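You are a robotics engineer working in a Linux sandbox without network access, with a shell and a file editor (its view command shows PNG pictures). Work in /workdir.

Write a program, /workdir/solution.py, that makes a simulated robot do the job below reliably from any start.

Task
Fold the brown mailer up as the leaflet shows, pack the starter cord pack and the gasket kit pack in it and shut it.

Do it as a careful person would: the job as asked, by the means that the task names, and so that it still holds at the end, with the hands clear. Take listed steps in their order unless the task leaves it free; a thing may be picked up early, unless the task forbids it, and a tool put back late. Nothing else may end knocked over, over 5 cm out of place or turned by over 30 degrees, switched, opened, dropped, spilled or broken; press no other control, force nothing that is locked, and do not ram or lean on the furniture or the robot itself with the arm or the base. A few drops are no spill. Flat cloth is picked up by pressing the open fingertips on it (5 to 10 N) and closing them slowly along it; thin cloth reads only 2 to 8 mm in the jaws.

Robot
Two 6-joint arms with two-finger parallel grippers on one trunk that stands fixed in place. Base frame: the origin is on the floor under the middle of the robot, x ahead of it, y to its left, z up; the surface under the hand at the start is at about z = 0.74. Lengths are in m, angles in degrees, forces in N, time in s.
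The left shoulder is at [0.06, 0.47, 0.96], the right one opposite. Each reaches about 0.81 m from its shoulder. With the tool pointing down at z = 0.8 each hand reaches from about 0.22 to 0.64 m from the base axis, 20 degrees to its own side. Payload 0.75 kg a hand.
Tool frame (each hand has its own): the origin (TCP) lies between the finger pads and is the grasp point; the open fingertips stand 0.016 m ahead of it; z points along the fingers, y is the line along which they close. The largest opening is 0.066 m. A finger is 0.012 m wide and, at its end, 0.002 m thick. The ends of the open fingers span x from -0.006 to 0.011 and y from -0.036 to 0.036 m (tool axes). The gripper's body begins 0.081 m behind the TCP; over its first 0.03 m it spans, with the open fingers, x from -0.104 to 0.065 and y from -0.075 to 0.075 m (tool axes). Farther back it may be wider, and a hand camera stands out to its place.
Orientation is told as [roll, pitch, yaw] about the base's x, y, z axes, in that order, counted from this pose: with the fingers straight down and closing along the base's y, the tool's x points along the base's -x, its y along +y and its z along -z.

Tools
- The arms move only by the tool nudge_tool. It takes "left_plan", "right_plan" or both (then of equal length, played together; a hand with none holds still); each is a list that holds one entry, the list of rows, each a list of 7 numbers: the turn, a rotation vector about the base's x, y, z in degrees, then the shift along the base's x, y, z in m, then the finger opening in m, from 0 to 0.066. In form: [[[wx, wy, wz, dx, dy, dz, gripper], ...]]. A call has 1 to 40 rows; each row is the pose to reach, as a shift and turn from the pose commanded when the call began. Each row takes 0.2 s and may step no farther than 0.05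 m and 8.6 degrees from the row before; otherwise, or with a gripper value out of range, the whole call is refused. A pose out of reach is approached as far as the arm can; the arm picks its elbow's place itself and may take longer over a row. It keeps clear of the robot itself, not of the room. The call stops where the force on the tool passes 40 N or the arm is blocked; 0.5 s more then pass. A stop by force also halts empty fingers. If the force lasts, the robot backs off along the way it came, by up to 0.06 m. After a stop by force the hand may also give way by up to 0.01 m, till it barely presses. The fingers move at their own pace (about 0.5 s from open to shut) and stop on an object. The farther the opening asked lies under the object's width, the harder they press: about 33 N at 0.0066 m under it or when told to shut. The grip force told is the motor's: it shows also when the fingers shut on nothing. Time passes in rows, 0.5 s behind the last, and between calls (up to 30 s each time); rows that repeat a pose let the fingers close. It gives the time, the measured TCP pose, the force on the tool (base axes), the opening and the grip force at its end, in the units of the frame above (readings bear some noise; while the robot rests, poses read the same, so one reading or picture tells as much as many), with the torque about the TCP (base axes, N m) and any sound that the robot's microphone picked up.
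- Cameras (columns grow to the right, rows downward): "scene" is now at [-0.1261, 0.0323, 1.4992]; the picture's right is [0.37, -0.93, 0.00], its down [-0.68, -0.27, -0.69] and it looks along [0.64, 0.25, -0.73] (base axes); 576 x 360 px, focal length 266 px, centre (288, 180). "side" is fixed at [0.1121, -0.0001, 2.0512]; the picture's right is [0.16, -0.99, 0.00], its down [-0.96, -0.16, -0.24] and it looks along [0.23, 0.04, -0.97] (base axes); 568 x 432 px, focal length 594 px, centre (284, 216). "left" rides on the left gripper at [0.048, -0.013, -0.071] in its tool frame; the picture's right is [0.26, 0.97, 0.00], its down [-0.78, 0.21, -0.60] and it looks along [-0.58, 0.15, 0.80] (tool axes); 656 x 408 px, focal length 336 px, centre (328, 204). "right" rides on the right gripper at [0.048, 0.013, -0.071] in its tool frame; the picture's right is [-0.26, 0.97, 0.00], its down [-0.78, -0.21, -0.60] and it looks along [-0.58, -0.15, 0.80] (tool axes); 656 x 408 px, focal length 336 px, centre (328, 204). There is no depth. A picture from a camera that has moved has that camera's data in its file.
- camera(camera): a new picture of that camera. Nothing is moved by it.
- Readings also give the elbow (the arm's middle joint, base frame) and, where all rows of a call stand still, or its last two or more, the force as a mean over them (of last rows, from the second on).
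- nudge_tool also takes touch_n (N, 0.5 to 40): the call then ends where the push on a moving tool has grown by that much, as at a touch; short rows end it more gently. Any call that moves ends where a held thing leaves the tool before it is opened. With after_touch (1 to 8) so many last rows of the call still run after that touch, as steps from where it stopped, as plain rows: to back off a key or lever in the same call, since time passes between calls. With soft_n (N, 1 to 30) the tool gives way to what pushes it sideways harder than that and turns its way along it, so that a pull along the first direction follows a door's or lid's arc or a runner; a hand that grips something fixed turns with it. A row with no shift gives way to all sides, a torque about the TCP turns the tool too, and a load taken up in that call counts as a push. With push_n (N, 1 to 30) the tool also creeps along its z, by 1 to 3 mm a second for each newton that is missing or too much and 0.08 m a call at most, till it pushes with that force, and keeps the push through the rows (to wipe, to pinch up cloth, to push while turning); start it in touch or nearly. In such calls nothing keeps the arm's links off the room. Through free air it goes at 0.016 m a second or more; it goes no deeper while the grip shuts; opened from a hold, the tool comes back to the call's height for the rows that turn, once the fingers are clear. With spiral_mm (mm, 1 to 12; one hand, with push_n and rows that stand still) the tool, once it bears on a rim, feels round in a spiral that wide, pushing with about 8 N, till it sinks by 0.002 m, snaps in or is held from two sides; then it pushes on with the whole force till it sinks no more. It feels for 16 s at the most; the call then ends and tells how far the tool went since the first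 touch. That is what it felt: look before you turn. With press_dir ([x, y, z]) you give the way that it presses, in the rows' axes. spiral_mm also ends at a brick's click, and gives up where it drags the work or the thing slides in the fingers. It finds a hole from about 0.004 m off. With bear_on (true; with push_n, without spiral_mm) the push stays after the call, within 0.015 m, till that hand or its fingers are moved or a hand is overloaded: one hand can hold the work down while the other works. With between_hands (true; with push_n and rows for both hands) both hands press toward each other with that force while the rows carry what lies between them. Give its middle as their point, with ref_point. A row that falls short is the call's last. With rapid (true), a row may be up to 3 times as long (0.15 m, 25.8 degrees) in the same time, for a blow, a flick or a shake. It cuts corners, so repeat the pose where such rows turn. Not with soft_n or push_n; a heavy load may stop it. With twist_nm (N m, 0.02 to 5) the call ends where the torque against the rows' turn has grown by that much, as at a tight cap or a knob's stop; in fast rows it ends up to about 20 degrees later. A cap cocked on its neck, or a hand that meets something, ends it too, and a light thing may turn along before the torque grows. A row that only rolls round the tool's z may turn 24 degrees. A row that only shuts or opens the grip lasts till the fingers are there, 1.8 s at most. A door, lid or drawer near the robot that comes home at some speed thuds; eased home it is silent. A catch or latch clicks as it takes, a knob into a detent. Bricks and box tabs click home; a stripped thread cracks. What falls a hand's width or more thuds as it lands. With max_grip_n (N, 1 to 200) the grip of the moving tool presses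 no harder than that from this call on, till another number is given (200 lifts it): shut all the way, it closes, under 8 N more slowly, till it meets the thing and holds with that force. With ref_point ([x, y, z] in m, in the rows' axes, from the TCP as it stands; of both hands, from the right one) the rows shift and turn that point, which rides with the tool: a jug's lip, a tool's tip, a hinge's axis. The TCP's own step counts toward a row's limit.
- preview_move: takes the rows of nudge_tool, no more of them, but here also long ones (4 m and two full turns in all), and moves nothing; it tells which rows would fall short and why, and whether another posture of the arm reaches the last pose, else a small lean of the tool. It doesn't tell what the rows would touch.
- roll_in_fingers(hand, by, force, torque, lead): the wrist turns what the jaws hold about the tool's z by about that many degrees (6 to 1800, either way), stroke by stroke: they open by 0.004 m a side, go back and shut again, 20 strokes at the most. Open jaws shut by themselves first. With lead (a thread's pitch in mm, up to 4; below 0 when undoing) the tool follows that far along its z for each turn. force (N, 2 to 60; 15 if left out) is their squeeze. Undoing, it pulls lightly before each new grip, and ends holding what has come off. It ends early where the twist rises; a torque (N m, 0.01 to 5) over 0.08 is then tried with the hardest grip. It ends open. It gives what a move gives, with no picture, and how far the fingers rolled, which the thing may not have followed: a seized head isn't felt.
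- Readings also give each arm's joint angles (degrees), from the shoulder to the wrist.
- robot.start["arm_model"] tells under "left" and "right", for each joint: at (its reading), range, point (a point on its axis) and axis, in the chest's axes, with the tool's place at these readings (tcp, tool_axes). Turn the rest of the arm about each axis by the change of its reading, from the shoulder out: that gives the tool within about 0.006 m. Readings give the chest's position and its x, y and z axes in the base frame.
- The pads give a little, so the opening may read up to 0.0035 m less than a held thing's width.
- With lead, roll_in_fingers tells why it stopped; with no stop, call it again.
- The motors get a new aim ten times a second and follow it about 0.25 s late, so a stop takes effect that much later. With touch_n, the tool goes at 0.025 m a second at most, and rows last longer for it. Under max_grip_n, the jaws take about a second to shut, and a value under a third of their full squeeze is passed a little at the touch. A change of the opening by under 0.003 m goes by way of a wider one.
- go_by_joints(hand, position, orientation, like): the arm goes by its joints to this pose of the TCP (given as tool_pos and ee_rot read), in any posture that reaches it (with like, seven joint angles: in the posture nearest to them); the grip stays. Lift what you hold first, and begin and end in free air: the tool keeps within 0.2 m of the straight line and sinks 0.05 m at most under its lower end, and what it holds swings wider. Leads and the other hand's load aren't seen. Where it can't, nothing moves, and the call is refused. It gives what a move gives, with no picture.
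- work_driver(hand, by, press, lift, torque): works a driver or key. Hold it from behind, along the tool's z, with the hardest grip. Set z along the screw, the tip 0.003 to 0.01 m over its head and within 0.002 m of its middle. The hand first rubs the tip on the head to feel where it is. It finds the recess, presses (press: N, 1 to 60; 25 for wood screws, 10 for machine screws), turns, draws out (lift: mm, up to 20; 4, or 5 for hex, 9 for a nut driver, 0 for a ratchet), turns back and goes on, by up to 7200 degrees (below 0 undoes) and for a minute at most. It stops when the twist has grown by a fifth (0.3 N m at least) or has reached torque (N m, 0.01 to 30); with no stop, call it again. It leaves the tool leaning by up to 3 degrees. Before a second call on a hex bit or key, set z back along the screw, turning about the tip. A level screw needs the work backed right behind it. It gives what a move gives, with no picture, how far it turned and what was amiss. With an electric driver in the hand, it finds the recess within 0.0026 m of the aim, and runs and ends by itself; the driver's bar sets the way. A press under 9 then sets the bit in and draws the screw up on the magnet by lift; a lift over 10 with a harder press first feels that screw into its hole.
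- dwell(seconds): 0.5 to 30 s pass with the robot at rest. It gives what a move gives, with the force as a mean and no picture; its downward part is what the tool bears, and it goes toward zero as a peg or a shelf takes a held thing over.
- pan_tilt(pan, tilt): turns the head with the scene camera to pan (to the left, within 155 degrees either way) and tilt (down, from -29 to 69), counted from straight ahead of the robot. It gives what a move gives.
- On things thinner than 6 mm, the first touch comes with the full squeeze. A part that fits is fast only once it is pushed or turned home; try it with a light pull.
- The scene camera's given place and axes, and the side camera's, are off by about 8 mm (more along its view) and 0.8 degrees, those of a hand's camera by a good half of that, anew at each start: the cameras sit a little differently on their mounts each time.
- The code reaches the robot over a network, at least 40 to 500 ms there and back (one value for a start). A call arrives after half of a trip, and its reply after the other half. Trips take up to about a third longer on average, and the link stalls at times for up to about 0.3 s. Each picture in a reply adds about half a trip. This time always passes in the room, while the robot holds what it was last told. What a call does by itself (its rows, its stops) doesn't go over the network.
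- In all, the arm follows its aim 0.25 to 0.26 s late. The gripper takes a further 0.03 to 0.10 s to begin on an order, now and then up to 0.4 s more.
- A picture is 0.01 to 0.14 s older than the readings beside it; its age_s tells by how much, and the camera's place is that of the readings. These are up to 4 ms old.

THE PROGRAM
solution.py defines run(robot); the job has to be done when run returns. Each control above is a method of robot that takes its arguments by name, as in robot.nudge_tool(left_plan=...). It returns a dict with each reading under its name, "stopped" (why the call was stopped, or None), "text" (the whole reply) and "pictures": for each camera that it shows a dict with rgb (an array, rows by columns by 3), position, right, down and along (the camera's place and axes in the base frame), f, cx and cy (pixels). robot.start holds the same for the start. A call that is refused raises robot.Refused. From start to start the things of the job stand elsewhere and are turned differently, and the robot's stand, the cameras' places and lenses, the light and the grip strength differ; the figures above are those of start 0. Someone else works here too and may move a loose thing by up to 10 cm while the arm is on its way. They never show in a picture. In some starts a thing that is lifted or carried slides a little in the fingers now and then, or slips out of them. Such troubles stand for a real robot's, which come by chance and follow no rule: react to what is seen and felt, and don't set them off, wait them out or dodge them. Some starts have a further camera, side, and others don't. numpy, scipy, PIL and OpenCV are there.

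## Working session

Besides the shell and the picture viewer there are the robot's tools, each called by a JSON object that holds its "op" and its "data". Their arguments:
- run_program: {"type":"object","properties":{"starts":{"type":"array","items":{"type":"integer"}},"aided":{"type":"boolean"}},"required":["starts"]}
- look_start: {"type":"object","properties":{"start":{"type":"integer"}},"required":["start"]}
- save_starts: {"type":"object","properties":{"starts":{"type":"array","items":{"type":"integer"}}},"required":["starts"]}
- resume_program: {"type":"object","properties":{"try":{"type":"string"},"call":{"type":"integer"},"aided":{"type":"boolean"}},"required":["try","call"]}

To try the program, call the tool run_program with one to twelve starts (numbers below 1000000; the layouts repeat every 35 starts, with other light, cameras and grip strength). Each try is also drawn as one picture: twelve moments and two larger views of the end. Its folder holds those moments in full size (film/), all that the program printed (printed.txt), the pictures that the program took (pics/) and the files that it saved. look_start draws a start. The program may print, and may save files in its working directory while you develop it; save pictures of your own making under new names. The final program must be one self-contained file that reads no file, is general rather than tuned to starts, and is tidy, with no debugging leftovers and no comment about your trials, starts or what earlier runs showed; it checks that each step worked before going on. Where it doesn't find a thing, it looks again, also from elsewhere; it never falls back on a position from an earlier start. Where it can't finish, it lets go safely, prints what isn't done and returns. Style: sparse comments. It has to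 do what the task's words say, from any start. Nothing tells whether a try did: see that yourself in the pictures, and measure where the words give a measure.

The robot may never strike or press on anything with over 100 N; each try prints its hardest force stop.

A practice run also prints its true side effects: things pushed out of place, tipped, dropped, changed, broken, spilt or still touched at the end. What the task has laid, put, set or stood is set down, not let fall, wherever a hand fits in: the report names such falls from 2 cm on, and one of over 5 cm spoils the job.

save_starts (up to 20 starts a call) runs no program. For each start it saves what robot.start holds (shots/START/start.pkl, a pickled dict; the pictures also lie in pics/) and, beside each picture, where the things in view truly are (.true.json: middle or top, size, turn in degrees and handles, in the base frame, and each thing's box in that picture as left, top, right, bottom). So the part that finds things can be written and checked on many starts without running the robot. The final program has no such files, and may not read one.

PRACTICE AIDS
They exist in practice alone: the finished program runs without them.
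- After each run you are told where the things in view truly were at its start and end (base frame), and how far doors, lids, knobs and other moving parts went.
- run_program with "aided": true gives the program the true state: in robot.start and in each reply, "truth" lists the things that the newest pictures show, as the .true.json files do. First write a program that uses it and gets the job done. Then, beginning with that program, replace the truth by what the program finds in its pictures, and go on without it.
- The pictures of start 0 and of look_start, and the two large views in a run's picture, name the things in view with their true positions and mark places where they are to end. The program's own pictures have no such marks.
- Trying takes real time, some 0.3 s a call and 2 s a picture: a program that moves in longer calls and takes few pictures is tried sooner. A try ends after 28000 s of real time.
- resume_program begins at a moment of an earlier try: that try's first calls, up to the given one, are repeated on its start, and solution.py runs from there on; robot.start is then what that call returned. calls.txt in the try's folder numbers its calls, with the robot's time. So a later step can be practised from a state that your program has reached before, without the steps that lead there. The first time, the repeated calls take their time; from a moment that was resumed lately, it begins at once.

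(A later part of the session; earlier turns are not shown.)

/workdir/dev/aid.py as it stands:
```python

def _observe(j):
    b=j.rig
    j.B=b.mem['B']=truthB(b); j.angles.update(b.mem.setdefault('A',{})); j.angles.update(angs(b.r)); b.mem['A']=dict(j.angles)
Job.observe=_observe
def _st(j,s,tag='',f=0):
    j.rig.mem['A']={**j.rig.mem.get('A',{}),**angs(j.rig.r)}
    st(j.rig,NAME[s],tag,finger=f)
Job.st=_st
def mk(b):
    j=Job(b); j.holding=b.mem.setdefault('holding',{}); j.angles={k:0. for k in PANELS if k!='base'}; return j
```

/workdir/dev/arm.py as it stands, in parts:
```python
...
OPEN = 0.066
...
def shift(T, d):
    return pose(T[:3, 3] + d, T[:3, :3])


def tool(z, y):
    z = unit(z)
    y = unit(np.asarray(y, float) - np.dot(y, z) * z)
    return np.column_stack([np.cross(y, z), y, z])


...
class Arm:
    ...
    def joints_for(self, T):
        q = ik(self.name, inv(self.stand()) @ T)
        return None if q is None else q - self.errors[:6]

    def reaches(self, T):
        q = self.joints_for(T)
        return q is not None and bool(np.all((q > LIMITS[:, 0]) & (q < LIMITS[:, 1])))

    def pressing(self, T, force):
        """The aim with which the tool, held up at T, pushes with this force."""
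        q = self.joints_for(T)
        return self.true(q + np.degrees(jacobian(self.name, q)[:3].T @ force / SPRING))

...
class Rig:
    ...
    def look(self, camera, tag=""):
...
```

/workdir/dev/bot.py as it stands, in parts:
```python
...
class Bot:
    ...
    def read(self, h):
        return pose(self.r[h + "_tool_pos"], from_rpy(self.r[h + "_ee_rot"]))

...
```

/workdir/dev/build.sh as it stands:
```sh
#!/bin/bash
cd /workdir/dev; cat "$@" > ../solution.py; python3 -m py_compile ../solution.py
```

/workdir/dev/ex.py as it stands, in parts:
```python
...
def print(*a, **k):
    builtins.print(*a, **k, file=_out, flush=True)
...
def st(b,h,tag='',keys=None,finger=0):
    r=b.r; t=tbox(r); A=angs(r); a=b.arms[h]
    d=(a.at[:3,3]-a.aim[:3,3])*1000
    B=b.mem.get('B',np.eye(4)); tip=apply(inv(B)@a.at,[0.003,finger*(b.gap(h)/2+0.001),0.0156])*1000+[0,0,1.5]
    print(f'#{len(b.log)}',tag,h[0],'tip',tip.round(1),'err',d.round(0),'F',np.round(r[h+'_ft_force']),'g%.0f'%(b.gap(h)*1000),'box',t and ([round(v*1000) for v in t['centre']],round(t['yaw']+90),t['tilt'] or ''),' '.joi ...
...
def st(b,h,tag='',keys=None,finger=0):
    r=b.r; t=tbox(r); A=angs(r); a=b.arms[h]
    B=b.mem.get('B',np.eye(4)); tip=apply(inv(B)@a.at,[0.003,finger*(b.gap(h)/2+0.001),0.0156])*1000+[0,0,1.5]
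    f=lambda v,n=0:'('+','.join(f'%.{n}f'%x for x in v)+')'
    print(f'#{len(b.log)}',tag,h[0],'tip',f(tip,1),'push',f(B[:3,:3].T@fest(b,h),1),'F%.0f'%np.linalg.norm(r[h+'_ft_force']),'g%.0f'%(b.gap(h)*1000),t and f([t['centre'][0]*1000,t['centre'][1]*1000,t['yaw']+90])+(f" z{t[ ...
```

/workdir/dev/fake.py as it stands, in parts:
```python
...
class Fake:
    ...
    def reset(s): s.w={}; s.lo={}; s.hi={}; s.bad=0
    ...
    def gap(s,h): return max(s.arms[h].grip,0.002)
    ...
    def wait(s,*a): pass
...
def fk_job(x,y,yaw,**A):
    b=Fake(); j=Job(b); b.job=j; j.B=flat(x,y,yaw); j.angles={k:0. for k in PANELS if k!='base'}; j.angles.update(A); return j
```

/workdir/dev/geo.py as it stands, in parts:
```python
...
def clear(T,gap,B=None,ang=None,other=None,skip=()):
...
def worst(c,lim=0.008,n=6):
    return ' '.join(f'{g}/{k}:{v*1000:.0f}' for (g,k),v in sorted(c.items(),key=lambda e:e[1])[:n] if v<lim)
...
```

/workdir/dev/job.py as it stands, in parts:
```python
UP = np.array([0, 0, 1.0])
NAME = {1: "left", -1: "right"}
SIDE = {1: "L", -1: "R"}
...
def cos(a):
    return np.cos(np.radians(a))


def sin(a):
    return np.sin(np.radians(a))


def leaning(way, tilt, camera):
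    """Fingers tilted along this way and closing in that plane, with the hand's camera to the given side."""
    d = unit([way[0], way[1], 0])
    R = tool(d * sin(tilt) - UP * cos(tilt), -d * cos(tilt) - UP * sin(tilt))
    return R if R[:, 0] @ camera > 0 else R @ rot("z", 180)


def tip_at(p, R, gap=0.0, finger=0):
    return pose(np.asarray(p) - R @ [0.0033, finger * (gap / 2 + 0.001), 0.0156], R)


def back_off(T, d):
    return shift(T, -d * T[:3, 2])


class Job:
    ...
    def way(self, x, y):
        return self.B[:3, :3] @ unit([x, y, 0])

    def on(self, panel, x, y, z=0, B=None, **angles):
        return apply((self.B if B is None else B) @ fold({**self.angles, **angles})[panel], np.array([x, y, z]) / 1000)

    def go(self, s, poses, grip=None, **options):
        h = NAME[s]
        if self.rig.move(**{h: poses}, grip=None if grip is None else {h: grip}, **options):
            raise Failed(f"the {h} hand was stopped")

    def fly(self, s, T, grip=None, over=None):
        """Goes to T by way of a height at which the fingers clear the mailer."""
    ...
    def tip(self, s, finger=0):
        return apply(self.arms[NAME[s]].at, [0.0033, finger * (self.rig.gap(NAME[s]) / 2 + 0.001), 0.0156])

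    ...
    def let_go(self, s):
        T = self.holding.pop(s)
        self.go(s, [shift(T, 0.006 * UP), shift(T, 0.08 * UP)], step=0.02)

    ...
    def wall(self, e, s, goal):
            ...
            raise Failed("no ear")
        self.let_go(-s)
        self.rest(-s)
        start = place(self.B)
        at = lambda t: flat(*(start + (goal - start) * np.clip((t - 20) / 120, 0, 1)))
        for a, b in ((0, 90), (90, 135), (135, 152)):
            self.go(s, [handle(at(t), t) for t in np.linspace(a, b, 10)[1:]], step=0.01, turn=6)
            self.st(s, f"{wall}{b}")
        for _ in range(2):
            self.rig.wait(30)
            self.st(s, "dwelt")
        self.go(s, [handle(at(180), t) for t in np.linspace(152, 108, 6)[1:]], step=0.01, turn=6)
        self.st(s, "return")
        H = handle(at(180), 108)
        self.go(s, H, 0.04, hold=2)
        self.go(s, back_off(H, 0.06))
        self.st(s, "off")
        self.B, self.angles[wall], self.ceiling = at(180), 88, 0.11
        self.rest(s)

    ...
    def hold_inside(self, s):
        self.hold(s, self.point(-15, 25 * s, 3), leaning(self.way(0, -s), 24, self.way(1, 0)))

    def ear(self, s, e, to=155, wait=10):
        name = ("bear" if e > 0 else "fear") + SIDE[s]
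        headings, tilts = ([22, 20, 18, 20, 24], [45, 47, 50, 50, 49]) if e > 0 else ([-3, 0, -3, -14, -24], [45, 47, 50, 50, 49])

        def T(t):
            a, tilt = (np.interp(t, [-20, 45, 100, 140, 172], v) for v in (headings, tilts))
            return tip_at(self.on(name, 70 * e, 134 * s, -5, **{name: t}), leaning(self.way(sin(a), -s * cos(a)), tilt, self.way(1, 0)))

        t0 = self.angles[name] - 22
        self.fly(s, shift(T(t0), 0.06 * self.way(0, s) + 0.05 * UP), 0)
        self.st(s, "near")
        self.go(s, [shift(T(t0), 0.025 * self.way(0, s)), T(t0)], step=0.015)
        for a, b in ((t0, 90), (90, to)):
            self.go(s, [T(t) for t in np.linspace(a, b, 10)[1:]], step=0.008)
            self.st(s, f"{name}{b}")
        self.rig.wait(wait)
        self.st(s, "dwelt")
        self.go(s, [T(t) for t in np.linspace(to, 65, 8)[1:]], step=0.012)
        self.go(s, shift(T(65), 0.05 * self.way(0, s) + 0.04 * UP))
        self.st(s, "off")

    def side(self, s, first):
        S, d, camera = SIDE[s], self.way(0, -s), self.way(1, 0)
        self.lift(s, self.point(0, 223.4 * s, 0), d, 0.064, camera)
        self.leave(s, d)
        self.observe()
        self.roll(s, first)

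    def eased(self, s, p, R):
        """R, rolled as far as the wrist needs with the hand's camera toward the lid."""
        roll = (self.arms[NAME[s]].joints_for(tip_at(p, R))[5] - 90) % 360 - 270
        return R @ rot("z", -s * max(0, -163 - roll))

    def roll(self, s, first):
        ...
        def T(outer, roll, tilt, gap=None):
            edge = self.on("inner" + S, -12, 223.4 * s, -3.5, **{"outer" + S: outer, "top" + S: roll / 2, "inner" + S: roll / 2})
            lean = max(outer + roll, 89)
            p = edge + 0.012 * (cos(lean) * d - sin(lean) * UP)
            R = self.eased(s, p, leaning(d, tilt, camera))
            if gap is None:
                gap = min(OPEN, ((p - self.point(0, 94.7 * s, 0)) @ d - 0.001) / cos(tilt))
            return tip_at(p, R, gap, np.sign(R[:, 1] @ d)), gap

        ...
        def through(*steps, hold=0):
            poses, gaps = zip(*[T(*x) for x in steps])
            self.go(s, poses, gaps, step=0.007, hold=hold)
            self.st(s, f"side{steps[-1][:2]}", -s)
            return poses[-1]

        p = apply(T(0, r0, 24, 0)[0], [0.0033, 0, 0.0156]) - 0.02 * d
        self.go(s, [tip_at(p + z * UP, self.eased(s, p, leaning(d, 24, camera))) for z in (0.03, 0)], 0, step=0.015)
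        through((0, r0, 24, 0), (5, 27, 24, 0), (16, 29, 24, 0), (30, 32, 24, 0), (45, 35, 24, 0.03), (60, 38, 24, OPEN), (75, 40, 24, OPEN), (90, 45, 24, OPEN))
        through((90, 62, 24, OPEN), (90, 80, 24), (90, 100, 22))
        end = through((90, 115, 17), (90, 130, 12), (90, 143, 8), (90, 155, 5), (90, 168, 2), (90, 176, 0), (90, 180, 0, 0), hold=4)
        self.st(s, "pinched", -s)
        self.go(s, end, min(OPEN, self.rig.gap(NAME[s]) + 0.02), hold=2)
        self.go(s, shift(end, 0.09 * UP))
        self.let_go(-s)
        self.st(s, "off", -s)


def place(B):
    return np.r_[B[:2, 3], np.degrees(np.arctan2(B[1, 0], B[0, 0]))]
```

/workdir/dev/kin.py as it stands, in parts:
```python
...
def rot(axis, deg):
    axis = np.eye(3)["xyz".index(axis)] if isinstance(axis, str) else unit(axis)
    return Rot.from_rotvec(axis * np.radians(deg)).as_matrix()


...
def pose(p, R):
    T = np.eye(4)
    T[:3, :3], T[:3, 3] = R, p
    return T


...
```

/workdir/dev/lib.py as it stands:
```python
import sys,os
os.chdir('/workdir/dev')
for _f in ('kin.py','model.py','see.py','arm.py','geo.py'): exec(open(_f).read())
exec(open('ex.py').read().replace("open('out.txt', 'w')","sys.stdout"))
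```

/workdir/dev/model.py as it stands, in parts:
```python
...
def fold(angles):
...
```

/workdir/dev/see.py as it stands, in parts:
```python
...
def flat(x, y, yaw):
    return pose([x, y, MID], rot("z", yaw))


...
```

```bash
cd /workdir/dev; cat t30.py; cat > t33.py <<'E'
from fake import *
import itertools
s=1
for bx in (.385,):
  j=fk_job(bx,0,0,front=77,back=75,fearL=90,fearR=90,bearL=90,bearR=90,outerL=90,topL=70,innerL=110)
  arm=j.arms[NAME[-s]]; res=[]
  for head,tilt,spin in itertools.product((0,15,30,45),(35,45,55,65),(0,45,90,135,180,225,270,315)):
    R=leaning(j.way(-sin(head),s*cos(head)),tilt,j.way(1,0))@rot('z',spin); w={}; ok=True
    for back in (73,92):
        A=dict(j.angles,back=back)
        T=tip_at(j.on('back',104,-72*s,-6,back=back),R)
        if not arm.reaches(T): ok=False;break
        for k,v in clear(T,0,j.B,A).items():
            if k[0][0]=='f' and k[1]=='back': continue
            w[k]=min(v,w.get(k,1))
    if ok: res.append((min(w.values()),head,tilt,spin,arm.joints_for(T).round(0),worst(w,.03,4)))
  for r in sorted(res,key=lambda r:-r[0])[:14]: print(*r[1:])
E
time python3 t33.py
```

```text
from fake import *
G=gripper(0); G['f']=np.vstack([G.pop('f+'),G.pop('f-')]); G['f']=G['f'][G['f'][:,2]<-0.005]
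G={k:v[::(3 if k=='f' else 2)] for k,v in G.items()}
ALL=np.vstack(list(G.values())); ISF=np.concatenate([[k=='f']*len(v) for k,v in G.items()])
def score(T,A,panels,Bs,h='left',qmin=22):
    # T in box frame
    X=apply(T,ALL); F=fold(A); sc={}
    sc['table']=(X[~ISF,2].min()-0.0015)
    for k in panels:
        d=panel_dist(k,apply(inv(F[k]),X)); sc[k]=min(d[~ISF].min(),d[ISF].min()+0.008)
    for B in Bs:
        q=ik(h,B@T)
        if q is None: return -1,'unreach'
        W=apply(B,X)
        sc['plate']=min(sc.get('plate',1),np.hypot(np.maximum(W[:,0]-0.17,0),np.maximum(abs(W[:,2]-0.823)-0.012,0)).min())
        sc['q']=min(sc.get('q',1),0.012+0.001*min(q[4]-qmin,(160-abs(q[3]))/2,(160-abs(q[5]))/2))
    k=min(sc,key=sc.get); return sc[k],k
if __name__=='__main__':
  Bs=[flat(.375,0,y) for y in (-5,5)]
  for e,name in ((1,'bearL'),(-1,'fearL')):
    for t in (-20,45,100,140,172):
        A=dict(front=76,back=75); A['back' if e>0 else 'front']=np.interp(t,[90,172],[75,65]); A[name]=t
        p=apply(fold(A)[name],np.array([72*e,134,-5])/1000); res=[]
        for tilt in (25,35,45,55):
          for a in range(-30,61,15):
            for roll in range(0,360,30):
                R=leaning([sin(a),-cos(a)],tilt,[1,0,0])@rot('z',roll)
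                v,k=score(tip_at(p,R),A,[name,'front','back','lid','wingL','outerL']+(['bearL'] if e<0 else []),Bs); res.append((round(v*1000),tilt,a,roll,k))
        res.sort(reverse=True); print(name,t,' '.join(f'{r[0]}:({r[1]},{r[2]},{r[3]}){r[4]}' for r in res[:9]))
30 65 45 [  25.   60.   66.   67.   79. -170.] f-/wingR:0 f+/bearR:0 f-/lid:1 f+/wingR:2
30 65 135 [ 25.  61.  64.  67.  79. -79.] body/wingR:-1 f+/wingR:-1 f+/bearR:0 f+/lid:2
30 65 225 [25. 61. 64. 67. 80. 11.] cam/wingR:-1 f-/bearR:0 f+/wingR:1 f+/lid:2
30 65 315 [ 25.  61.  66.  67.  79. 100.] body/wingR:-1 f-/wingR:-1 f-/bearR:0 d405/table:2
30 65 0 [ 25.  60.  66.  67.  79. 145.] f-/wingR:-1 body/wingR:-1 f-/bearR:-0 f-/lid:2
15 65 225 [25. 53. 82. 79. 65.  4.] f+/wingR:-1 f-/bearR:-1 cam/wingR:-1 f+/lid:0
30 55 0 [ 27.  56.  68.  59.  73. 150.] f-/wingR:-1 body/wingR:-1 f-/bearR:-1 f-/lid:-0
15 55 180 [ 28.  49.  82.  69.  59. -31.] f+/wingR:-1 body/wingR:-1 f-/bearR:-1 f+/bearR:-1
0 65 135 [ 28.  47.  97.  96.  54. -94.] f+/wingR:-1 f+/bearR:-1 body/wingR:-1 f+/lid:-1
0 55 0 [ 30.  42.  97.  85.  45. 142.] f-/wingR:-1 f+/bearR:-1 body/wingR:-1 f-/lid:-1
30 55 90 [  28.   56.   67.   59.   74. -119.] f+/wingR:-1 body/wingR:-1 f+/lid:-1 f+/bearR:-0
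0 55 270 [30. 43. 96. 85. 46. 52.] cam/wingR:-1 f+/wingR:-1 f-/wingR:-1 f-/bearR:-1
45 35 225 [33. 58. 52. 35. 80. 24.] f+/wingR:-1 f-/wingR:-1 f+/lid:-1 body/wingR:-1
15 55 270 [28. 49. 83. 69. 59. 58.] f-/wingR:-1 cam/wingR:-1 f-/lid:-1 f-/bearR:-1
real	0m11.875s
user	0m10.893s
sys	0m0.512s
```

View /workdir/runs/047_start4/film.png

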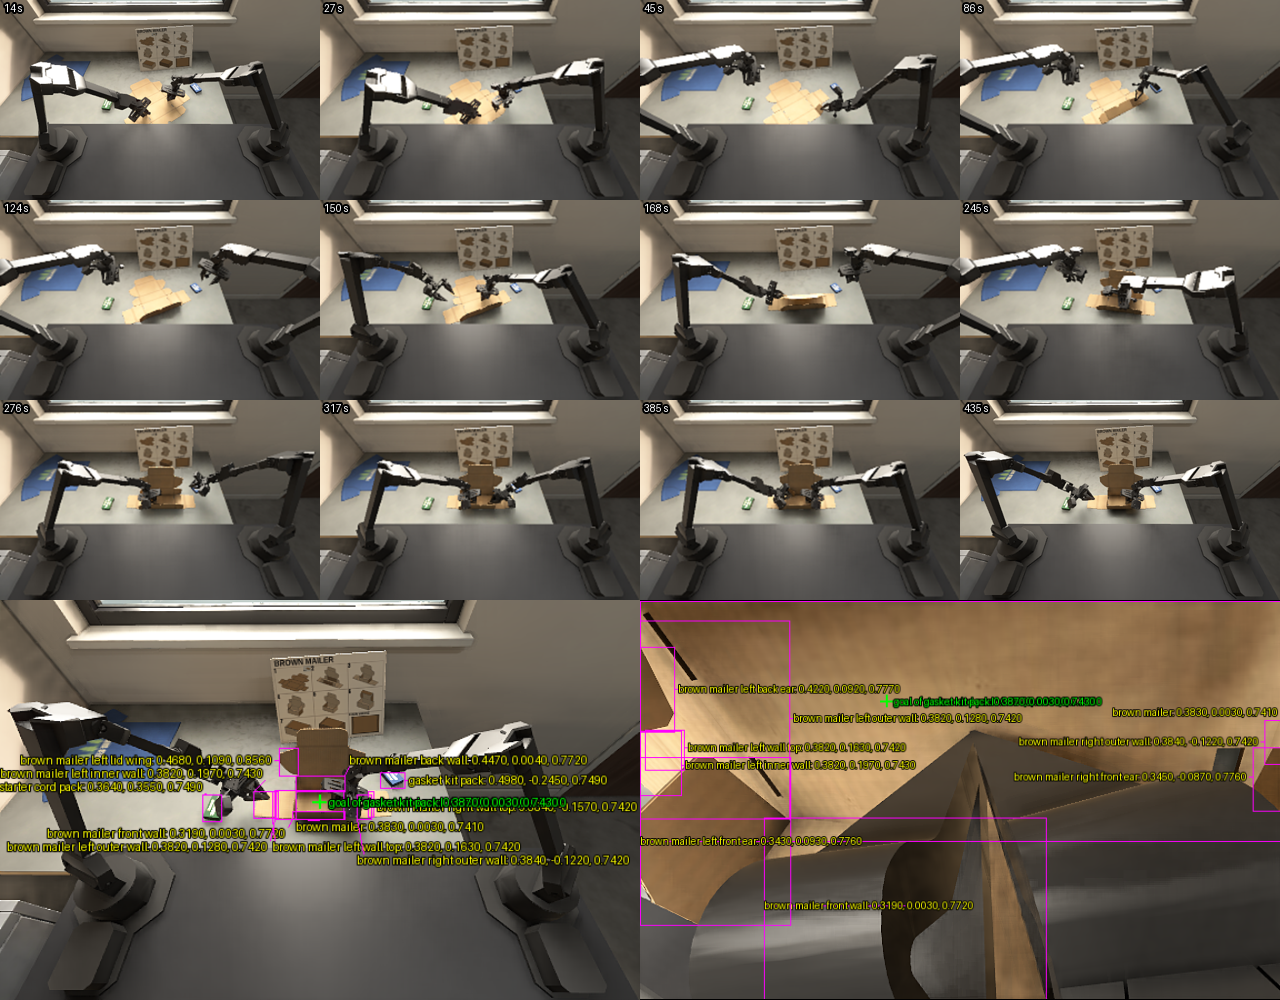

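```bash
cd /workdir/dev; python3 - <<'E'
s=open('job.py').read()
s=s.replace("def ear(self, s, e, to=155, wait=10):","def ear(self, s, e, to=155, wait=6):")
s=s.replace('''        for _ in range(2):
            self.rig.wait(30)
            self.st(s, "dwelt")
''','''        self.rig.wait(10)
        self.st(s, "dwelt")
''')
s=s.replace('''            R = self.eased(s, p, leaning(d, tilt, camera))
            if gap is None:''','''            R = self.eased(s, p, rot(self.way(0, -1), np.interp(outer + roll, [150, 220], [0, 16])) @ leaning(d, tilt, camera))
            if gap is None:''')
old=s[s.index("        end = through((90, 115, 17)"):s.index("def place(B)")]
new='''        end = through((90, 115, 17), (90, 130, 12), (90, 143, 8), (90, 155, 5), (90, 168, 2), (90, 176, 0), (90, 180, 0, 0.012), hold=4)
        self.let_go(-s)
        if first:
            for e in (-1, 1):
                self.observe()
                self.straighten(-s, e)
        self.go(s, end, 0, hold=4)
        self.st(s, "pinched", -s)
        self.go(s, end, min(OPEN, self.rig.gap(NAME[s]) + 0.02), hold=2)
        self.st(s, "opened", -s)
        self.go(s, back_off(end, 0.07))
        self.st(s, "off", -s)

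    def straighten(self, s, e):
        """Pulls a wall upright by its ear."""
        wall = "back" if e > 0 else "front"
        ear = wall[0] + "ear" + SIDE[s]
        R = rot(self.way(0, -1), 16) @ leaning(self.way(0, -s), 6, self.way(1, 0))
        t0 = self.angles[wall]

        def T(t):
            p = self.on(ear, 98 * e, 120 * s, **{wall: t, ear: 90})
            return tip_at(p, self.eased(s, p, rot(self.way(0, -e), t - 85) @ R))

        self.fly(s, back_off(T(t0), 0.05), 0.03)
        self.go(s, T(t0), step=0.015)
        self.go(s, T(t0), 0, hold=3)
        self.st(s, "gripped")
        self.go(s, [T(t) for t in np.linspace(t0, 96, 6)[1:]], hold=2)
        self.st(s, "pulled")
        self.go(s, T(96), 0.03, hold=2)
        self.go(s, back_off(T(96), 0.05))
        self.st(s, "off")


'''
s=s.replace(old,new)
open('job.py','w').write(s)
E
cat > t34.py <<'E'
from fake import *
for yaw in (0,):
    j=fk_job(.383,0.0,yaw,front=77,back=90,fearL=88,fearR=88,bearL=88,bearR=88,innerL=5,topL=7); j.rig.box=True; j.rig.skip=('base','innerL','topL','outerL','fearL','fearR','bearL','bearR')
    j.ceiling=.11
    j.hold_inside(-1); j.rig.reset()
    j.side(1,True)
E
python3 t34.py
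```

```text
pushed  l:q3>106 q4 -0..11 q5 36..63 q6 -151..35 | 
lifted  l:q3>101 q4 9..11 q5 36..45 q6 -149..-144 | l:cam/wingL:4
side(90, 45)  l:q3>101 q4 9..51 q5 28..48 q6 -166..-145 | l:cam/wingL:13 l:cam/lid:19 l:cam/tuck:24
side(90, 100)  l:q3>100 q4 17..27 q5 27..39 q6 -155..-147 | l:cam/wingL:6 l:cam/lid:10 l:cam/tuck:14
side(90, 180)  l:q3>94 q4 -20..2 q5 27..42 q6 -132..-109 | l:body/other:8 l:f+/front:16 l:f-/front:17 l:cam/wingL:20 l:cam/lid:23
gripped  r:q3>88 q4 -35..29 q5 32..44 q6 -153..-93 | r:body/other:2 r:cam/lid:8 r:cam/wingR:8 r:cam/tuck:8 r:f+/front:9
pulled  r:q3>94 q4 -26..-0 q5 33..44 q6 -128..-102 | r:f+/front:13 r:f-/front:13 r:cam/wingR:23 r:cam/lid:23
off  r:q3>94 q4 -0..-0 q5 44..51 q6 -128..-128 | r:cam/wingR:23 r:cam/lid:23
gripped  r:q3>94 q4 -23..-0 q5 34..52 q6 -128..-111 | r:cam/wingR:-1 r:cam/lid:1 r:cam/tuck:12 r:f+/back:24 r:f-/back:24
pulled  r:q3>97 q4 -38..-26 q5 31..34 q6 -108..-96 | r:cam/wingR:2 r:cam/lid:4 r:cam/tuck:15 r:f+/back:25 r:f-/back:25
off  r:q3>100 q4 -38..-34 q5 31..35 q6 -98..-96 | r:cam/wingR:13 r:cam/lid:15
pinched  l:q3>94 q4 -20..-20 q5 41..41 q6 -109..-109 | l:f+/front:16 l:f-/front:16
opened  l:q3>94 q4 -20..-20 q5 41..41 q6 -109..-109 | l:f+/front:16 l:f-/front:21
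off  l:q3>95 q4 -19..-18 q5 45..49 q6 -110..-109 | 
```

```bash
cd /workdir/dev; python3 - <<'E'
s=open('job.py').read()
s=s.replace("R = rot(self.way(0, -1), 16) @ leaning(self.way(0, -s), 6, self.way(1, 0))","R = rot(self.way(0, -1), 20 + 8 * e) @ leaning(self.way(0, -s), 10, self.way(1, 0))")
s=s.replace("[shift(T, 0.006 * UP), shift(T, 0.08 * UP)], step=0.02)","[shift(T, 0.006 * UP), back_off(T, 0.09)], step=0.02)")
open('job.py','w').write(s)
E
python3 t34.py
cat > e22.py <<'E'
def go(b,robot):
    j=mk(b); j.observe(); j.ceiling=.11
    j.side(1,True); b.look('side'); b.look('scene'); j.st(1,'end')
E
echo "47 101" > resume.txt; ./build.sh kin.py model.py see.py arm.py ex.py job.py aid.py e22.py
```

```text
pushed  l:q3>106 q4 -0..11 q5 36..63 q6 -151..35 | 
lifted  l:q3>101 q4 9..11 q5 36..45 q6 -149..-144 | l:cam/wingL:4
side(90, 45)  l:q3>101 q4 9..51 q5 28..48 q6 -166..-145 | l:cam/wingL:13 l:cam/lid:19 l:cam/tuck:24
side(90, 100)  l:q3>100 q4 17..27 q5 27..39 q6 -155..-147 | l:cam/wingL:6 l:cam/lid:10 l:cam/tuck:14
side(90, 180)  l:q3>94 q4 -20..2 q5 27..42 q6 -132..-109 | l:body/other:8 l:f+/front:16 l:f-/front:17 l:cam/wingL:20 l:cam/lid:23
gripped  r:q3>90 q4 -25..29 q5 28..41 q6 -153..-103 | r:body/other:2 r:cam/lid:8 r:cam/wingR:8 r:cam/tuck:8 r:f-/front:11
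pulled  r:q3>95 q4 -15..8 q5 30..44 q6 -136..-113 | r:f-/front:15 r:f+/front:15 r:cam/wingR:17 r:cam/lid:17 r:cam/tuck:23
off  r:q3>95 q4 8..8 q5 44..50 q6 -136..-136 | r:cam/wingR:17 r:cam/lid:17 r:cam/tuck:21
gripped  r:q3>95 q4 -57..8 q5 25..51 q6 -136..-78 | r:cam/wingR:18 r:cam/lid:19 r:cam/tuck:21 r:f+/back:24 r:f-/back:24
pulled  r:q3>106 q4 -76..-61 q5 25..27 q6 -74..-58 | r:d405/front:19 r:cam/wingR:21
off  r:q3>108 q4 -76..-70 q5 27..30 q6 -62..-58 | r:d405/front:19
pinched  l:q3>94 q4 -20..-20 q5 41..41 q6 -109..-109 | l:f+/front:16 l:f-/front:16
opened  l:q3>94 q4 -20..-20 q5 41..41 q6 -109..-109 | l:f+/front:16 l:f-/front:21
off  l:q3>95 q4 -19..-18 q5 45..49 q6 -110..-109 | 
```

{"op": "resume_program", "data": {"try": "047_start4", "call": 101, "aided": true}}

```text
start 4: the program ran to its end; ended at 489 s after 18 calls; force stops 0; side effects: mailer left side is still touched; mailer left inner is still touched; picture: runs/048_start4/film.png
truly, at the start (base frame, m): brown mailer middle [0.304, -0.021, 0.741], turned -88.0 degrees; starter cord pack middle [0.364, 0.355, 0.749], turned -8.0 degrees; brown mailer inside top [0.308, -0.021, 0.743], turned -88.0 degrees; gasket kit pack middle [0.498, -0.245, 0.749], turned 27.0 degrees; brown mailer left back ear middle [0.386, 0.097, 0.741], turned to 0.0 degrees (shut 90.0, open 0.0); brown mailer left inner wall middle [0.296, 0.173, 0.741], turned to 0.0 degrees (shut 90.0, open 0.0); brown mailer left wall top middle [0.297, 0.139, 0.741], turned to 0.0 degrees (shut 90.0, open 0.0); brown mailer left outer wall middle [0.299, 0.104, 0.741], turned to -0.0 degrees (shut 90.0, open 0.0); brown mailer left lid wing middle [0.474, 0.091, 0.741], turned to 0.0 degrees (shut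 90.0, open 0.0); brown mailer right outer wall middle [0.309, -0.146, 0.741], turned to -0.0 degrees (shut 90.0, open 0.0); brown mailer right front ear middle [0.222, -0.14, 0.741], turned to -0.0 degrees (shut 90.0, open 0.0); brown mailer left front ear middle [0.213, 0.09, 0.741], turned to -0.0 degrees (shut 90.0, open 0.0); brown mailer front wall middle [0.217, -0.025, 0.741], turned to 0.0 degrees (shut 90.0, open 0.0); brown mailer back wall middle [0.392, -0.017, 0.741], turned to -0.0 degrees (shut 90.0, open 0.0); brown mailer right wall top middle [0.311, -0.181, 0.741], turned to 0.0 degrees (shut 90.0, open 0.0); brown mailer right back ear middle [0.396, -0.132, 0.741], turned to 0.0 degrees (shut 90.0, open 0.0)
truly, at the end (base frame, m): brown mailer middle [0.385, 0.002, 0.742], turned -89.0 degrees; starter cord pack middle [0.364, 0.355, 0.749], turned -8.0 degrees; brown mailer inside top [0.389, 0.003, 0.743], turned -89.0 degrees; gasket kit pack middle [0.498, -0.245, 0.749], turned 27.0 degrees; brown mailer left inner wall middle [0.384, 0.086, 0.778], turned to 121.8 degrees (shut 90.0, open 0.0); brown mailer left outer wall middle [0.384, 0.096, 0.773], turned to 90.4 degrees (shut 90.0, open 0.0); brown mailer left front ear middle [0.347, 0.092, 0.775], turned to 89.9 degrees (shut 90.0, open 0.0); brown mailer left wall top middle [0.384, 0.093, 0.807], turned to 50.8 degrees (shut 90.0, open 0.0); brown mailer left back ear middle [0.421, 0.093, 0.775], turned to 89.9 degrees (shut 90.0, open 0.0); brown mailer right front ear middle [0.349, -0.088, 0.775], turned to 88.4 degrees (shut 90.0, open 0.0); brown mailer right back ear middle [0.422, -0.088, 0.775], turned to 88.7 degrees (shut 90.0, open 0.0); brown mailer front wall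 middle [0.323, 0.002, 0.773], turned to 80.6 degrees (shut 90.0, open 0.0); brown mailer right lid wing middle [0.461, -0.102, 0.858], turned to 1.0 degrees (shut 90.0, open 0.0); brown mailer right outer wall middle [0.386, -0.123, 0.742], turned to 0.0 degrees (shut 90.0, open 0.0); brown mailer left lid wing middle [0.46, 0.108, 0.858], turned to 0.1 degrees (shut 90.0, open 0.0); brown mailer back wall middle [0.446, 0.003, 0.773], turned to 80.6 degrees (shut 90.0, open 0.0)
truly, parts that move: brown mailer left back ear turns from 90 (shut) to 0 (open) degrees: 0 at the start, 0 to 154.9 on the way, 89.9 at the end; brown mailer left inner wall turns from 90 (shut) to 0 (open) degrees: 0 at the start, 0 to 121.8 on the way, 121.8 at the end; brown mailer left wall top turns from 90 (shut) to 0 (open) degrees: 0 at the start, 0 to 62.8 on the way, 50.8 at the end; brown mailer left outer wall turns from 90 (shut) to 0 (open) degrees: -0 at the start, -0 to 92.2 on the way, 90.4 at the end; brown mailer left lid wing turns from 90 (shut) to 0 (open) degrees: 0 at the start, 0 to 0.1 on the way, 0.1 at the end; brown mailer right outer wall turns from 90 (shut) to 0 (open) degrees: -0 at the start, -0 to 0.3 on the way, 0 at the end; brown mailer right front ear turns from 90 (shut) to 0 (open) degrees: -0 at the start, -1.2 to 148.9 on the way, 88.4 at the end; brown mailer left front ear turns from 90 (shut) to 0 (open) degrees: -0 at the start, -9.1 to 152.9 on the way, 89.9 at the end
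```

```bash
cat $(ls -d /workdir/runs/* | tail -1)/out.txt
```

```text
resumed 47 101 433.4 434.001
#105 pushed l tip (-1.0,222.0,0.5) push (-0.0,-5.1,-3.9) F15 g66 (383,4,0) back=75 bearL=93 bearR=89 fearL=92 fearR=88 front=78 innerL=1 topL=1 
#106 lifted l tip (-3.2,195.9,47.8) push (-0.3,-1.4,0.7) F8 g66 (383,3,0) back=75 bearL=93 bearR=89 fearL=92 fearR=88 front=78 innerL=18 outerL=8 topL=26 
#109 side(90, 45) l tip (-10.8,121.6,79.7) push (-0.8,-0.0,0.4) F12 g66 (383,3,0) back=75 bearL=93 bearR=89 fearL=94 fearR=88 front=78 innerL=13 outerL=91 topL=25 
#110 side(90, 100) l tip (-7.7,95.4,44.6) push (1.0,-2.0,-3.7) F8 g58 (383,3,0) back=75 bearL=103 bearR=89 fearL=100 fearR=88 front=78 innerL=28 outerL=92 topL=63 
#111 side(90, 180) l tip (-7.9,93.1,33.9) push (3.8,-2.2,-17.5) F13 g23 (383,3,0) back=76 bearL=89 bearR=89 fearL=89 fearR=88 front=78 innerL=111 outerL=89 topL=44 
#115 gripped r tip (-37.1,-90.1,47.4) push (0.6,-0.1,0.4) F6 g3 (382,1,0) back=79 bearL=90 bearR=89 fearL=89 fearR=90 front=79 innerL=116 outerL=90 topL=49 
#116 pulled r tip (-26.4,-89.1,45.9) push (4.0,3.6,-8.8) F23 g3 (389,3,2) back=80 bearL=90 bearR=89 fearL=90 fearR=89 front=80 innerL=122 outerL=90 topL=50 
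#118 off r tip (-25.5,-96.3,90.2) push (1.0,-0.8,-1.0) F9 g31 (385,2,1) back=80 bearL=90 bearR=89 fearL=90 fearR=88 front=80 innerL=121 outerL=90 topL=51 wingR=1 
STOP stopped in row 4 (left hand): the held thing left the tool; the commanded pose is now the measured one
] * int(T[2, 3] < over), grip, by_joints=True, step=0.045, turn=8)
    ~~~~~~~^^^^^^^^^^^^^^^^^^^^^^^^^^^^^^^^^^^^^^^^^^^^^^^^^^^^^^^^^^^^^^^^^^^^^^^^^^^^^^^^^^^^^^^^^^^
  File "solution.py", line 607, in go
    raise Failed(f"the {h} hand was stopped")
<run_path>.Failed: the right hand was stopped
```

```bash
cd /workdir/dev; cat > e23.py <<'E'
def go(b,robot):
    j=mk(b); j.observe(); j.st(1,'start'); s=e=1
    arm=j.arms['left']
    def handle(B, t, F=0):
        R = tool([-e * sin(38), -s * cos(38), 0], [0, 0, e * s])
        bend = np.interp(t, [0, 30, 60, 90, 120, 150, 170], [50, 38, 22, 0, -18, -29, -42])
        return arm.pressing(B @ fold({'back': t, 'bearL': bend})['bearL'] @ pose(np.array([96 * e, 129 * s, 0]) / 1000, R), -F*UP)
    B=flat(.40,-.01,9)
    for t,F in ((152,6),(152,12),(158,12),(164,12),(164,18),(170,18)):
        j.go(1,handle(B,t,F),step=.005,hold=2); j.st(1,f'{t} {F}')
    b.wait(8); j.st(1,'dwelt')
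    j.go(1,[handle(B,t,np.interp(t,[100,160],[3,12])) for t in np.linspace(160,105,7)],step=.01); j.st(1,'105')
    j.go(1,handle(B,105),0.04,hold=2); j.go(1,back_off(handle(B,105),.06)); j.st(1,'off')
E
echo "46 47" > resume.txt; ./build.sh kin.py model.py see.py arm.py ex.py job.py aid.py e23.py
```

```text
(no output)
```

{"op": "resume_program", "data": {"try": "046_start4", "call": 47, "aided": true}}

```text
start 4: the program ran to its end; ended at 177 s after 4 calls; force stops 0; side effects: mailer left back ear is still touched; picture: runs/049_start4/film.png
truly, at the start (base frame, m): brown mailer middle [0.304, -0.021, 0.741], turned -88.0 degrees; starter cord pack middle [0.364, 0.355, 0.749], turned -8.0 degrees; brown mailer inside top [0.308, -0.021, 0.743], turned -88.0 degrees; gasket kit pack middle [0.498, -0.245, 0.749], turned 27.0 degrees; brown mailer left back ear middle [0.386, 0.097, 0.741], turned to 0.0 degrees (shut 90.0, open 0.0); brown mailer left inner wall middle [0.296, 0.173, 0.741], turned to 0.0 degrees (shut 90.0, open 0.0); brown mailer left wall top middle [0.297, 0.139, 0.741], turned to 0.0 degrees (shut 90.0, open 0.0); brown mailer left outer wall middle [0.299, 0.104, 0.741], turned to -0.0 degrees (shut 90.0, open 0.0); brown mailer left lid wing middle [0.474, 0.091, 0.741], turned to 0.0 degrees (shut 90.0, open 0.0); brown mailer right outer wall middle [0.309, -0.146, 0.741], turned to -0.0 degrees (shut 90.0, open 0.0); brown mailer right front ear middle [0.222, -0.14, 0.741], turned to -0.0 degrees (shut 90.0, open 0.0); brown mailer left front ear middle [0.213, 0.09, 0.741], turned to -0.0 degrees (shut 90.0, open 0.0); brown mailer front wall middle [0.217, -0.025, 0.741], turned to 0.0 degrees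 (shut 90.0, open 0.0); brown mailer back wall middle [0.392, -0.017, 0.741], turned to -0.0 degrees (shut 90.0, open 0.0); brown mailer right wall top middle [0.311, -0.181, 0.741], turned to 0.0 degrees (shut 90.0, open 0.0); brown mailer right back ear middle [0.396, -0.132, 0.741], turned to 0.0 degrees (shut 90.0, open 0.0)
truly, at the end (base frame, m): brown mailer middle [0.382, -0.004, 0.745], turned -86.0 degrees; starter cord pack middle [0.364, 0.355, 0.749], turned -8.0 degrees; brown mailer inside top [0.386, -0.003, 0.746], turned -86.0 degrees; gasket kit pack middle [0.498, -0.245, 0.749], turned 27.0 degrees; brown mailer left back ear middle [0.411, 0.112, 0.766], turned to -25.5 degrees (shut 90.0, open 0.0); brown mailer left outer wall middle [0.373, 0.121, 0.742], turned to 2.7 degrees (shut 90.0, open 0.0); brown mailer left wall top middle [0.37, 0.156, 0.742], turned to -0.1 degrees (shut 90.0, open 0.0); brown mailer left inner wall middle [0.368, 0.19, 0.742], turned to -0.0 degrees (shut 90.0, open 0.0); brown mailer left lid wing middle [0.332, 0.1, 0.806], turned to 0.1 degrees (shut 90.0, open 0.0); brown mailer left front ear middle [0.311, 0.107, 0.77], turned to -9.2 degrees (shut 90.0, open 0.0); brown mailer back wall middle [0.412, -0.001, 0.762], turned to 146.8 degrees (shut 90.0, open 0.0); brown mailer lid middle [0.34, -0.004, 0.809], turned to 0.1 degrees (shut 90.0, open 0.0); brown mailer front wall middle [0.324, -0.007, 0.776], turned to 86.4 degrees (shut 90.0, open 0.0); brown mailer right lid wing middle [0.347, -0.109, 0.813], turned to 1.3 degrees (shut 90.0, open 0.0); brown mailer tuck flap middle [0.271, -0.008, 0.854], turned to -0.0 degrees (shut 90.0, open 0.0); brown mailer right inner wall middle [0.396, -0.197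, 0.752], turned to -0.0 degrees (shut 90.0, open 0.0)
truly, parts that move: brown mailer left back ear turns from 90 (shut) to 0 (open) degrees: 0 at the start, -25.9 to 50.6 on the way, -25.5 at the end; brown mailer left inner wall turns from 90 (shut) to 0 (open) degrees: 0 at the start, -0.1 to 0 on the way, -0 at the end; brown mailer left wall top turns from 90 (shut) to 0 (open) degrees: 0 at the start, -0.1 to 0 on the way, -0.1 at the end; brown mailer left outer wall turns from 90 (shut) to 0 (open) degrees: -0 at the start, -0 to 2.7 on the way, 2.7 at the end; brown mailer left lid wing turns from 90 (shut) to 0 (open) degrees: 0 at the start, 0 to 0.2 on the way, 0.1 at the end; brown mailer right outer wall turns from 90 (shut) to 0 (open) degrees: -0 at the start, -0 to 2.2 on the way, 0.5 at the end; brown mailer right front ear turns from 90 (shut) to 0 (open) degrees: -0 at the start, -23.6 to 49.1 on the way, -1.2 at the end; brown mailer left front ear turns from 90 (shut) to 0 (open) degrees: -0 at the start, -21.1 to -0 on the way, -9.2 at the end
```

```bash
cat $(ls -d /workdir/runs/* | tail -1)/out.txt
```

```text
resumed 46 47 170.8 173.4
#47 start l tip (38.3,114.0,30.7) push (1.5,-2.5,-3.8) F8 g2 (383,-7,3) z743 t2 back=142 bearL=-22 fearL=-9 fearR=-1 front=86 wingR=1 
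#48 152 6 l tip (36.5,117.2,27.6) push (4.3,-5.3,-10.6) F4 g3 (382,-4,4) back=144 bearL=-26 fearL=-9 fearR=-1 front=86 wingR=1 
#49 152 12 l tip (35.4,118.0,26.3) push (3.3,-3.7,-14.4) F18 g3 (382,-4,4) z744 t1 back=146 bearL=-25 fearL=-9 front=86 outerL=2 wingR=1 
#50 158 12 l tip (35.5,118.0,25.8) push (2.0,-3.8,-14.3) F21 g4 (382,-4,4) z744 t1 back=146 bearL=-24 fearL=-9 front=86 outerL=2 wingR=1 
STOP left hand out of reach, approached as far as the arm can: row 1 (row 1: joint 4 at its end (1 is at the shoulder); short by 0.005 m and 4.0 degrees)
obot)
         ~~^^^^^^^^^
  File "solution.py", line 844, in go
    j.go(1,handle(B,t,F),step=.005,hold=2); j.st(1,f'{t} {F}')
    ~~~~^^^^^^^^^^^^^^^^^^^^^^^^^^^^^^^^^^
  File "solution.py", line 607, in go
    raise Failed(f"the {h} hand was stopped")
<run_path>.Failed: the left hand was stopped
```

```bash
cd /workdir/dev; python3 - <<'E'
s=open('job.py').read()
s=s.replace('''        self.let_go(-s)
        if first:
            for e in (-1, 1):
                self.observe()
                self.straighten(-s, e)
''','')
s=s.replace('''        self.go(s, back_off(end, 0.07))
        self.st(s, "off", -s)
''','''        self.go(s, back_off(end, 0.07))
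        self.st(s, "off", -s)
        self.let_go(-s)
''')
s=s.replace('''        end = through((90, 115, 17), (90, 130, 12), (90, 143, 8), (90, 155, 5), (90, 168, 2), (90, 176, 0), (90, 180, 0, 0.012), hold=4)
        self.go(s, end, 0, hold=4)
''','''        through((90, 115, 17), (90, 130, 12), (90, 143, 8))
        end = through((90, 155, 5), (90, 168, 2), (90, 176, 0), (90, 180, 0, 0), hold=4)
''')
open('job.py','w').write(s)
E
cat > e24.py <<'E'
def go(b,robot):
    j=mk(b); j.observe(); j.ceiling=.11
    for e in (-1,1): j.straighten(1,e); j.observe()
    j.side(1,True); b.look('side'); b.look('scene'); j.st(1,'end')
E
echo "47 101" > resume.txt; ./build.sh kin.py model.py see.py arm.py ex.py job.py aid.py e24.py
```

```text
(no output)
```

{"op": "resume_program", "data": {"try": "047_start4", "call": 101, "aided": true}}

```text
start 4: the program ran to its end; ended at 501 s after 28 calls; force stops 0; side effects: mailer left inner is still touched; picture: runs/050_start4/film.png
truly, at the start (base frame, m): brown mailer middle [0.304, -0.021, 0.741], turned -88.0 degrees; starter cord pack middle [0.364, 0.355, 0.749], turned -8.0 degrees; brown mailer inside top [0.308, -0.021, 0.743], turned -88.0 degrees; gasket kit pack middle [0.498, -0.245, 0.749], turned 27.0 degrees; brown mailer left back ear middle [0.386, 0.097, 0.741], turned to 0.0 degrees (shut 90.0, open 0.0); brown mailer left inner wall middle [0.296, 0.173, 0.741], turned to 0.0 degrees (shut 90.0, open 0.0); brown mailer left wall top middle [0.297, 0.139, 0.741], turned to 0.0 degrees (shut 90.0, open 0.0); brown mailer left outer wall middle [0.299, 0.104, 0.741], turned to -0.0 degrees (shut 90.0, open 0.0); brown mailer left lid wing middle [0.474, 0.091, 0.741], turned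 to 0.0 degrees (shut 90.0, open 0.0); brown mailer right outer wall middle [0.309, -0.146, 0.741], turned to -0.0 degrees (shut 90.0, open 0.0); brown mailer right front ear middle [0.222, -0.14, 0.741], turned to -0.0 degrees (shut 90.0, open 0.0); brown mailer left front ear middle [0.213, 0.09, 0.741], turned to -0.0 degrees (shut 90.0, open 0.0); brown mailer front wall middle [0.217, -0.025, 0.741], turned to 0.0 degrees (shut 90.0, open 0.0); brown mailer back wall middle [0.392, -0.017, 0.741], turned to -0.0 degrees (shut 90.0, open 0.0); brown mailer right wall top middle [0.311, -0.181, 0.741], turned to 0.0 degrees (shut 90.0, open 0.0); brown mailer right back ear middle [0.396, -0.132, 0.741], turned to 0.0 degrees (shut 90.0, open 0.0)
truly, at the end (base frame, m): brown mailer middle [0.383, 0.004, 0.741], turned -90.0 degrees; starter cord pack middle [0.364, 0.355, 0.749], turned -8.0 degrees; brown mailer inside top [0.387, 0.004, 0.743], turned -90.0 degrees; gasket kit pack middle [0.498, -0.245, 0.749], turned 27.0 degrees; brown mailer left inner wall middle [0.383, 0.09, 0.811], turned to 35.1 degrees (shut 90.0, open 0.0); brown mailer left wall top middle [0.383, 0.122, 0.801], turned to 66.1 degrees (shut 90.0, open 0.0); brown mailer left front ear middle [0.35, 0.094, 0.773], turned to 89.1 degrees (shut 90.0, open 0.0); brown mailer right front ear middle [0.349, -0.087, 0.773], turned to 88.5 degrees (shut 90.0, open 0.0); brown mailer left outer wall middle [0.383, 0.111, 0.77], turned to 64.3 degrees (shut 90.0, open 0.0); brown mailer right back ear middle [0.416, -0.087, 0.773], turned to 88.7 degrees (shut 90.0, open 0.0); brown mailer right lid wing middle [0.447, -0.101, 0.86], turned to 1.0 degrees (shut 90.0, open 0.0); brown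 mailer left back ear middle [0.416, 0.095, 0.773], turned to 88.3 degrees (shut 90.0, open 0.0); brown mailer front wall middle [0.324, 0.004, 0.773], turned to 87.2 degrees (shut 90.0, open 0.0); brown mailer lid middle [0.447, 0.004, 0.859], turned to 0.2 degrees (shut 90.0, open 0.0); brown mailer left lid wing middle [0.448, 0.109, 0.859], turned to 0.1 degrees (shut 90.0, open 0.0); brown mailer right outer wall middle [0.382, -0.121, 0.742], turned to 0.3 degrees (shut 90.0, open 0.0)
truly, parts that move: brown mailer left back ear turns from 90 (shut) to 0 (open) degrees: 0 at the start, 0 to 92.8 on the way, 88.3 at the end; brown mailer left inner wall turns from 90 (shut) to 0 (open) degrees: 0 at the start, 0 to 61.8 on the way, 35.1 at the end; brown mailer left wall top turns from 90 (shut) to 0 (open) degrees: 0 at the start, 0 to 98.5 on the way, 66.1 at the end; brown mailer left outer wall turns from 90 (shut) to 0 (open) degrees: -0 at the start, -0 to 90.4 on the way, 64.3 at the end; brown mailer left lid wing turns from 90 (shut) to 0 (open) degrees: 0 at the start, 0 to 0.1 on the way, 0.1 at the end; brown mailer right outer wall turns from 90 (shut) to 0 (open) degrees: -0 at the start, -0 to 0.4 on the way, 0.3 at the end; brown mailer right front ear turns from 90 (shut) to 0 (open) degrees: -0 at the start, -0 to 88.5 on the way, 88.5 at the end; brown mailer left front ear turns from 90 (shut) to 0 (open) degrees: -0 at the start, -0 to 91.6 on the way, 89.1 at the end
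```

```bash
cat $(ls -d /workdir/runs/* | tail -1)/out.txt
```

```text
resumed 47 101 433.4 434.001
#105 gripped l tip (-37.5,87.9,50.2) push (2.0,-0.3,-2.9) F10 g4 (383,4,0) back=75 bearL=93 bearR=89 fearL=89 fearR=88 front=78 innerL=1 topL=1 
#106 pulled l tip (-25.9,87.7,43.6) push (2.7,-1.1,-5.2) F17 g4 (383,4,0) back=75 bearL=93 bearR=89 fearL=90 fearR=88 front=92 innerL=1 topL=1 
#108 off l tip (-22.5,100.5,86.8) push (-0.9,-0.2,2.0) F6 g31 (383,4,0) back=75 bearL=93 bearR=89 fearL=90 fearR=88 front=87 innerL=1 topL=1 
#111 gripped l tip (37.7,89.2,48.9) push (-0.1,0.6,0.7) F9 g3 (383,4,0) back=75 bearL=86 bearR=89 fearL=90 fearR=88 front=87 innerL=1 topL=1 
#112 pulled l tip (23.2,90.2,41.4) push (0.5,-0.7,-1.9) F8 g3 (382,5,0) back=92 bearL=86 bearR=89 fearL=90 fearR=88 front=87 innerL=1 topL=1 
#114 off l tip (-9.4,95.8,75.9) push (-3.3,3.5,4.3) F12 g30 (382,5,0) back=86 bearL=86 bearR=89 fearL=90 fearR=88 front=87 innerL=1 topL=1 
#117 pushed l tip (-0.1,222.1,0.5) push (-0.6,-5.1,-3.5) F15 g66 (382,5,0) back=86 bearL=86 bearR=89 fearL=90 fearR=88 front=87 innerL=1 topL=1 
#118 lifted l tip (-1.4,195.8,49.2) push (-0.3,-1.8,-1.0) F7 g66 (382,4,0) back=86 bearL=86 bearR=89 fearL=90 fearR=88 front=87 innerL=16 outerL=8 topL=26 
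#121 side(90, 45) l tip (-12.5,122.3,80.0) push (0.5,-1.5,-1.0) F11 g66 (382,4,0) back=86 bearL=90 bearR=89 fearL=90 fearR=88 front=87 innerL=12 outerL=90 topL=27 
#122 side(90, 100) l tip (-8.3,94.2,44.2) push (0.6,-0.4,-2.3) F7 g58 (382,4,0) back=86 bearL=90 bearR=89 fearL=90 fearR=88 front=87 innerL=17 outerL=90 topL=76 
#123 side(90, 143) l tip (-9.8,94.0,28.3) push (1.0,-0.9,-3.9) F11 g39 (382,4,0) back=86 bearL=90 bearR=89 fearL=90 fearR=88 front=87 innerL=39 outerL=90 topL=98 
#124 side(90, 180) l tip (-10.0,93.0,26.6) push (2.7,-2.6,-11.4) F20 g22 (382,4,0) back=86 bearL=90 bearR=89 fearL=90 fearR=88 front=87 innerL=62 outerL=90 topL=98 
#124 pinched l tip (-10.0,93.0,26.6) push (2.7,-2.6,-11.4) F20 g22 (382,4,0) back=86 bearL=90 bearR=89 fearL=90 fearR=88 front=87 innerL=62 outerL=90 topL=98 
#125 opened l tip (-13.4,103.5,18.1) push (1.2,0.2,-2.2) F5 g42 (382,4,0) back=86 bearL=89 bearR=89 fearL=89 fearR=88 front=87 innerL=57 outerL=89 topL=98 
#126 off l tip (-31.6,104.5,79.8) push (-1.9,2.5,5.3) F12 g42 (382,4,0) back=86 bearL=88 bearR=89 fearL=89 fearR=88 front=87 innerL=35 outerL=65 topL=66 
#129 end l tip (-32.1,82.7,80.6) push (-1.1,1.8,3.8) F11 g42 (383,4,0) bearL=88 bearR=89 fearL=89 fearR=88 front=87 innerL=35 outerL=64 topL=66 wingR=1 
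```

```bash
cd /workdir/dev; cat > e25.py <<'E'
def go(b,robot):
    j=mk(b); j.observe(); s=1; arm=j.arms['left']
    b.look('right'); b.look('left'); j.st(1,'start',-1)
    T=arm.at; p=j.tip(1,-1)
    def turned(a,dz=0):
        R=rot(j.way(1,0),a); return shift(pose(p-R@p,R)@T,dz*UP)
    for a,dz in ((0,0),(-5,0),(-10,0),(-15,0),(-15,.004),(-15,.008)):
        j.go(1,turned(a,dz),step=.004,turn=3,hold=2); j.st(1,f'{a} {dz}',-1)
    b.look('right')
E
echo "50 124" > resume.txt; ./build.sh kin.py model.py see.py arm.py ex.py job.py aid.py e25.py
```

```text
(no output)
```

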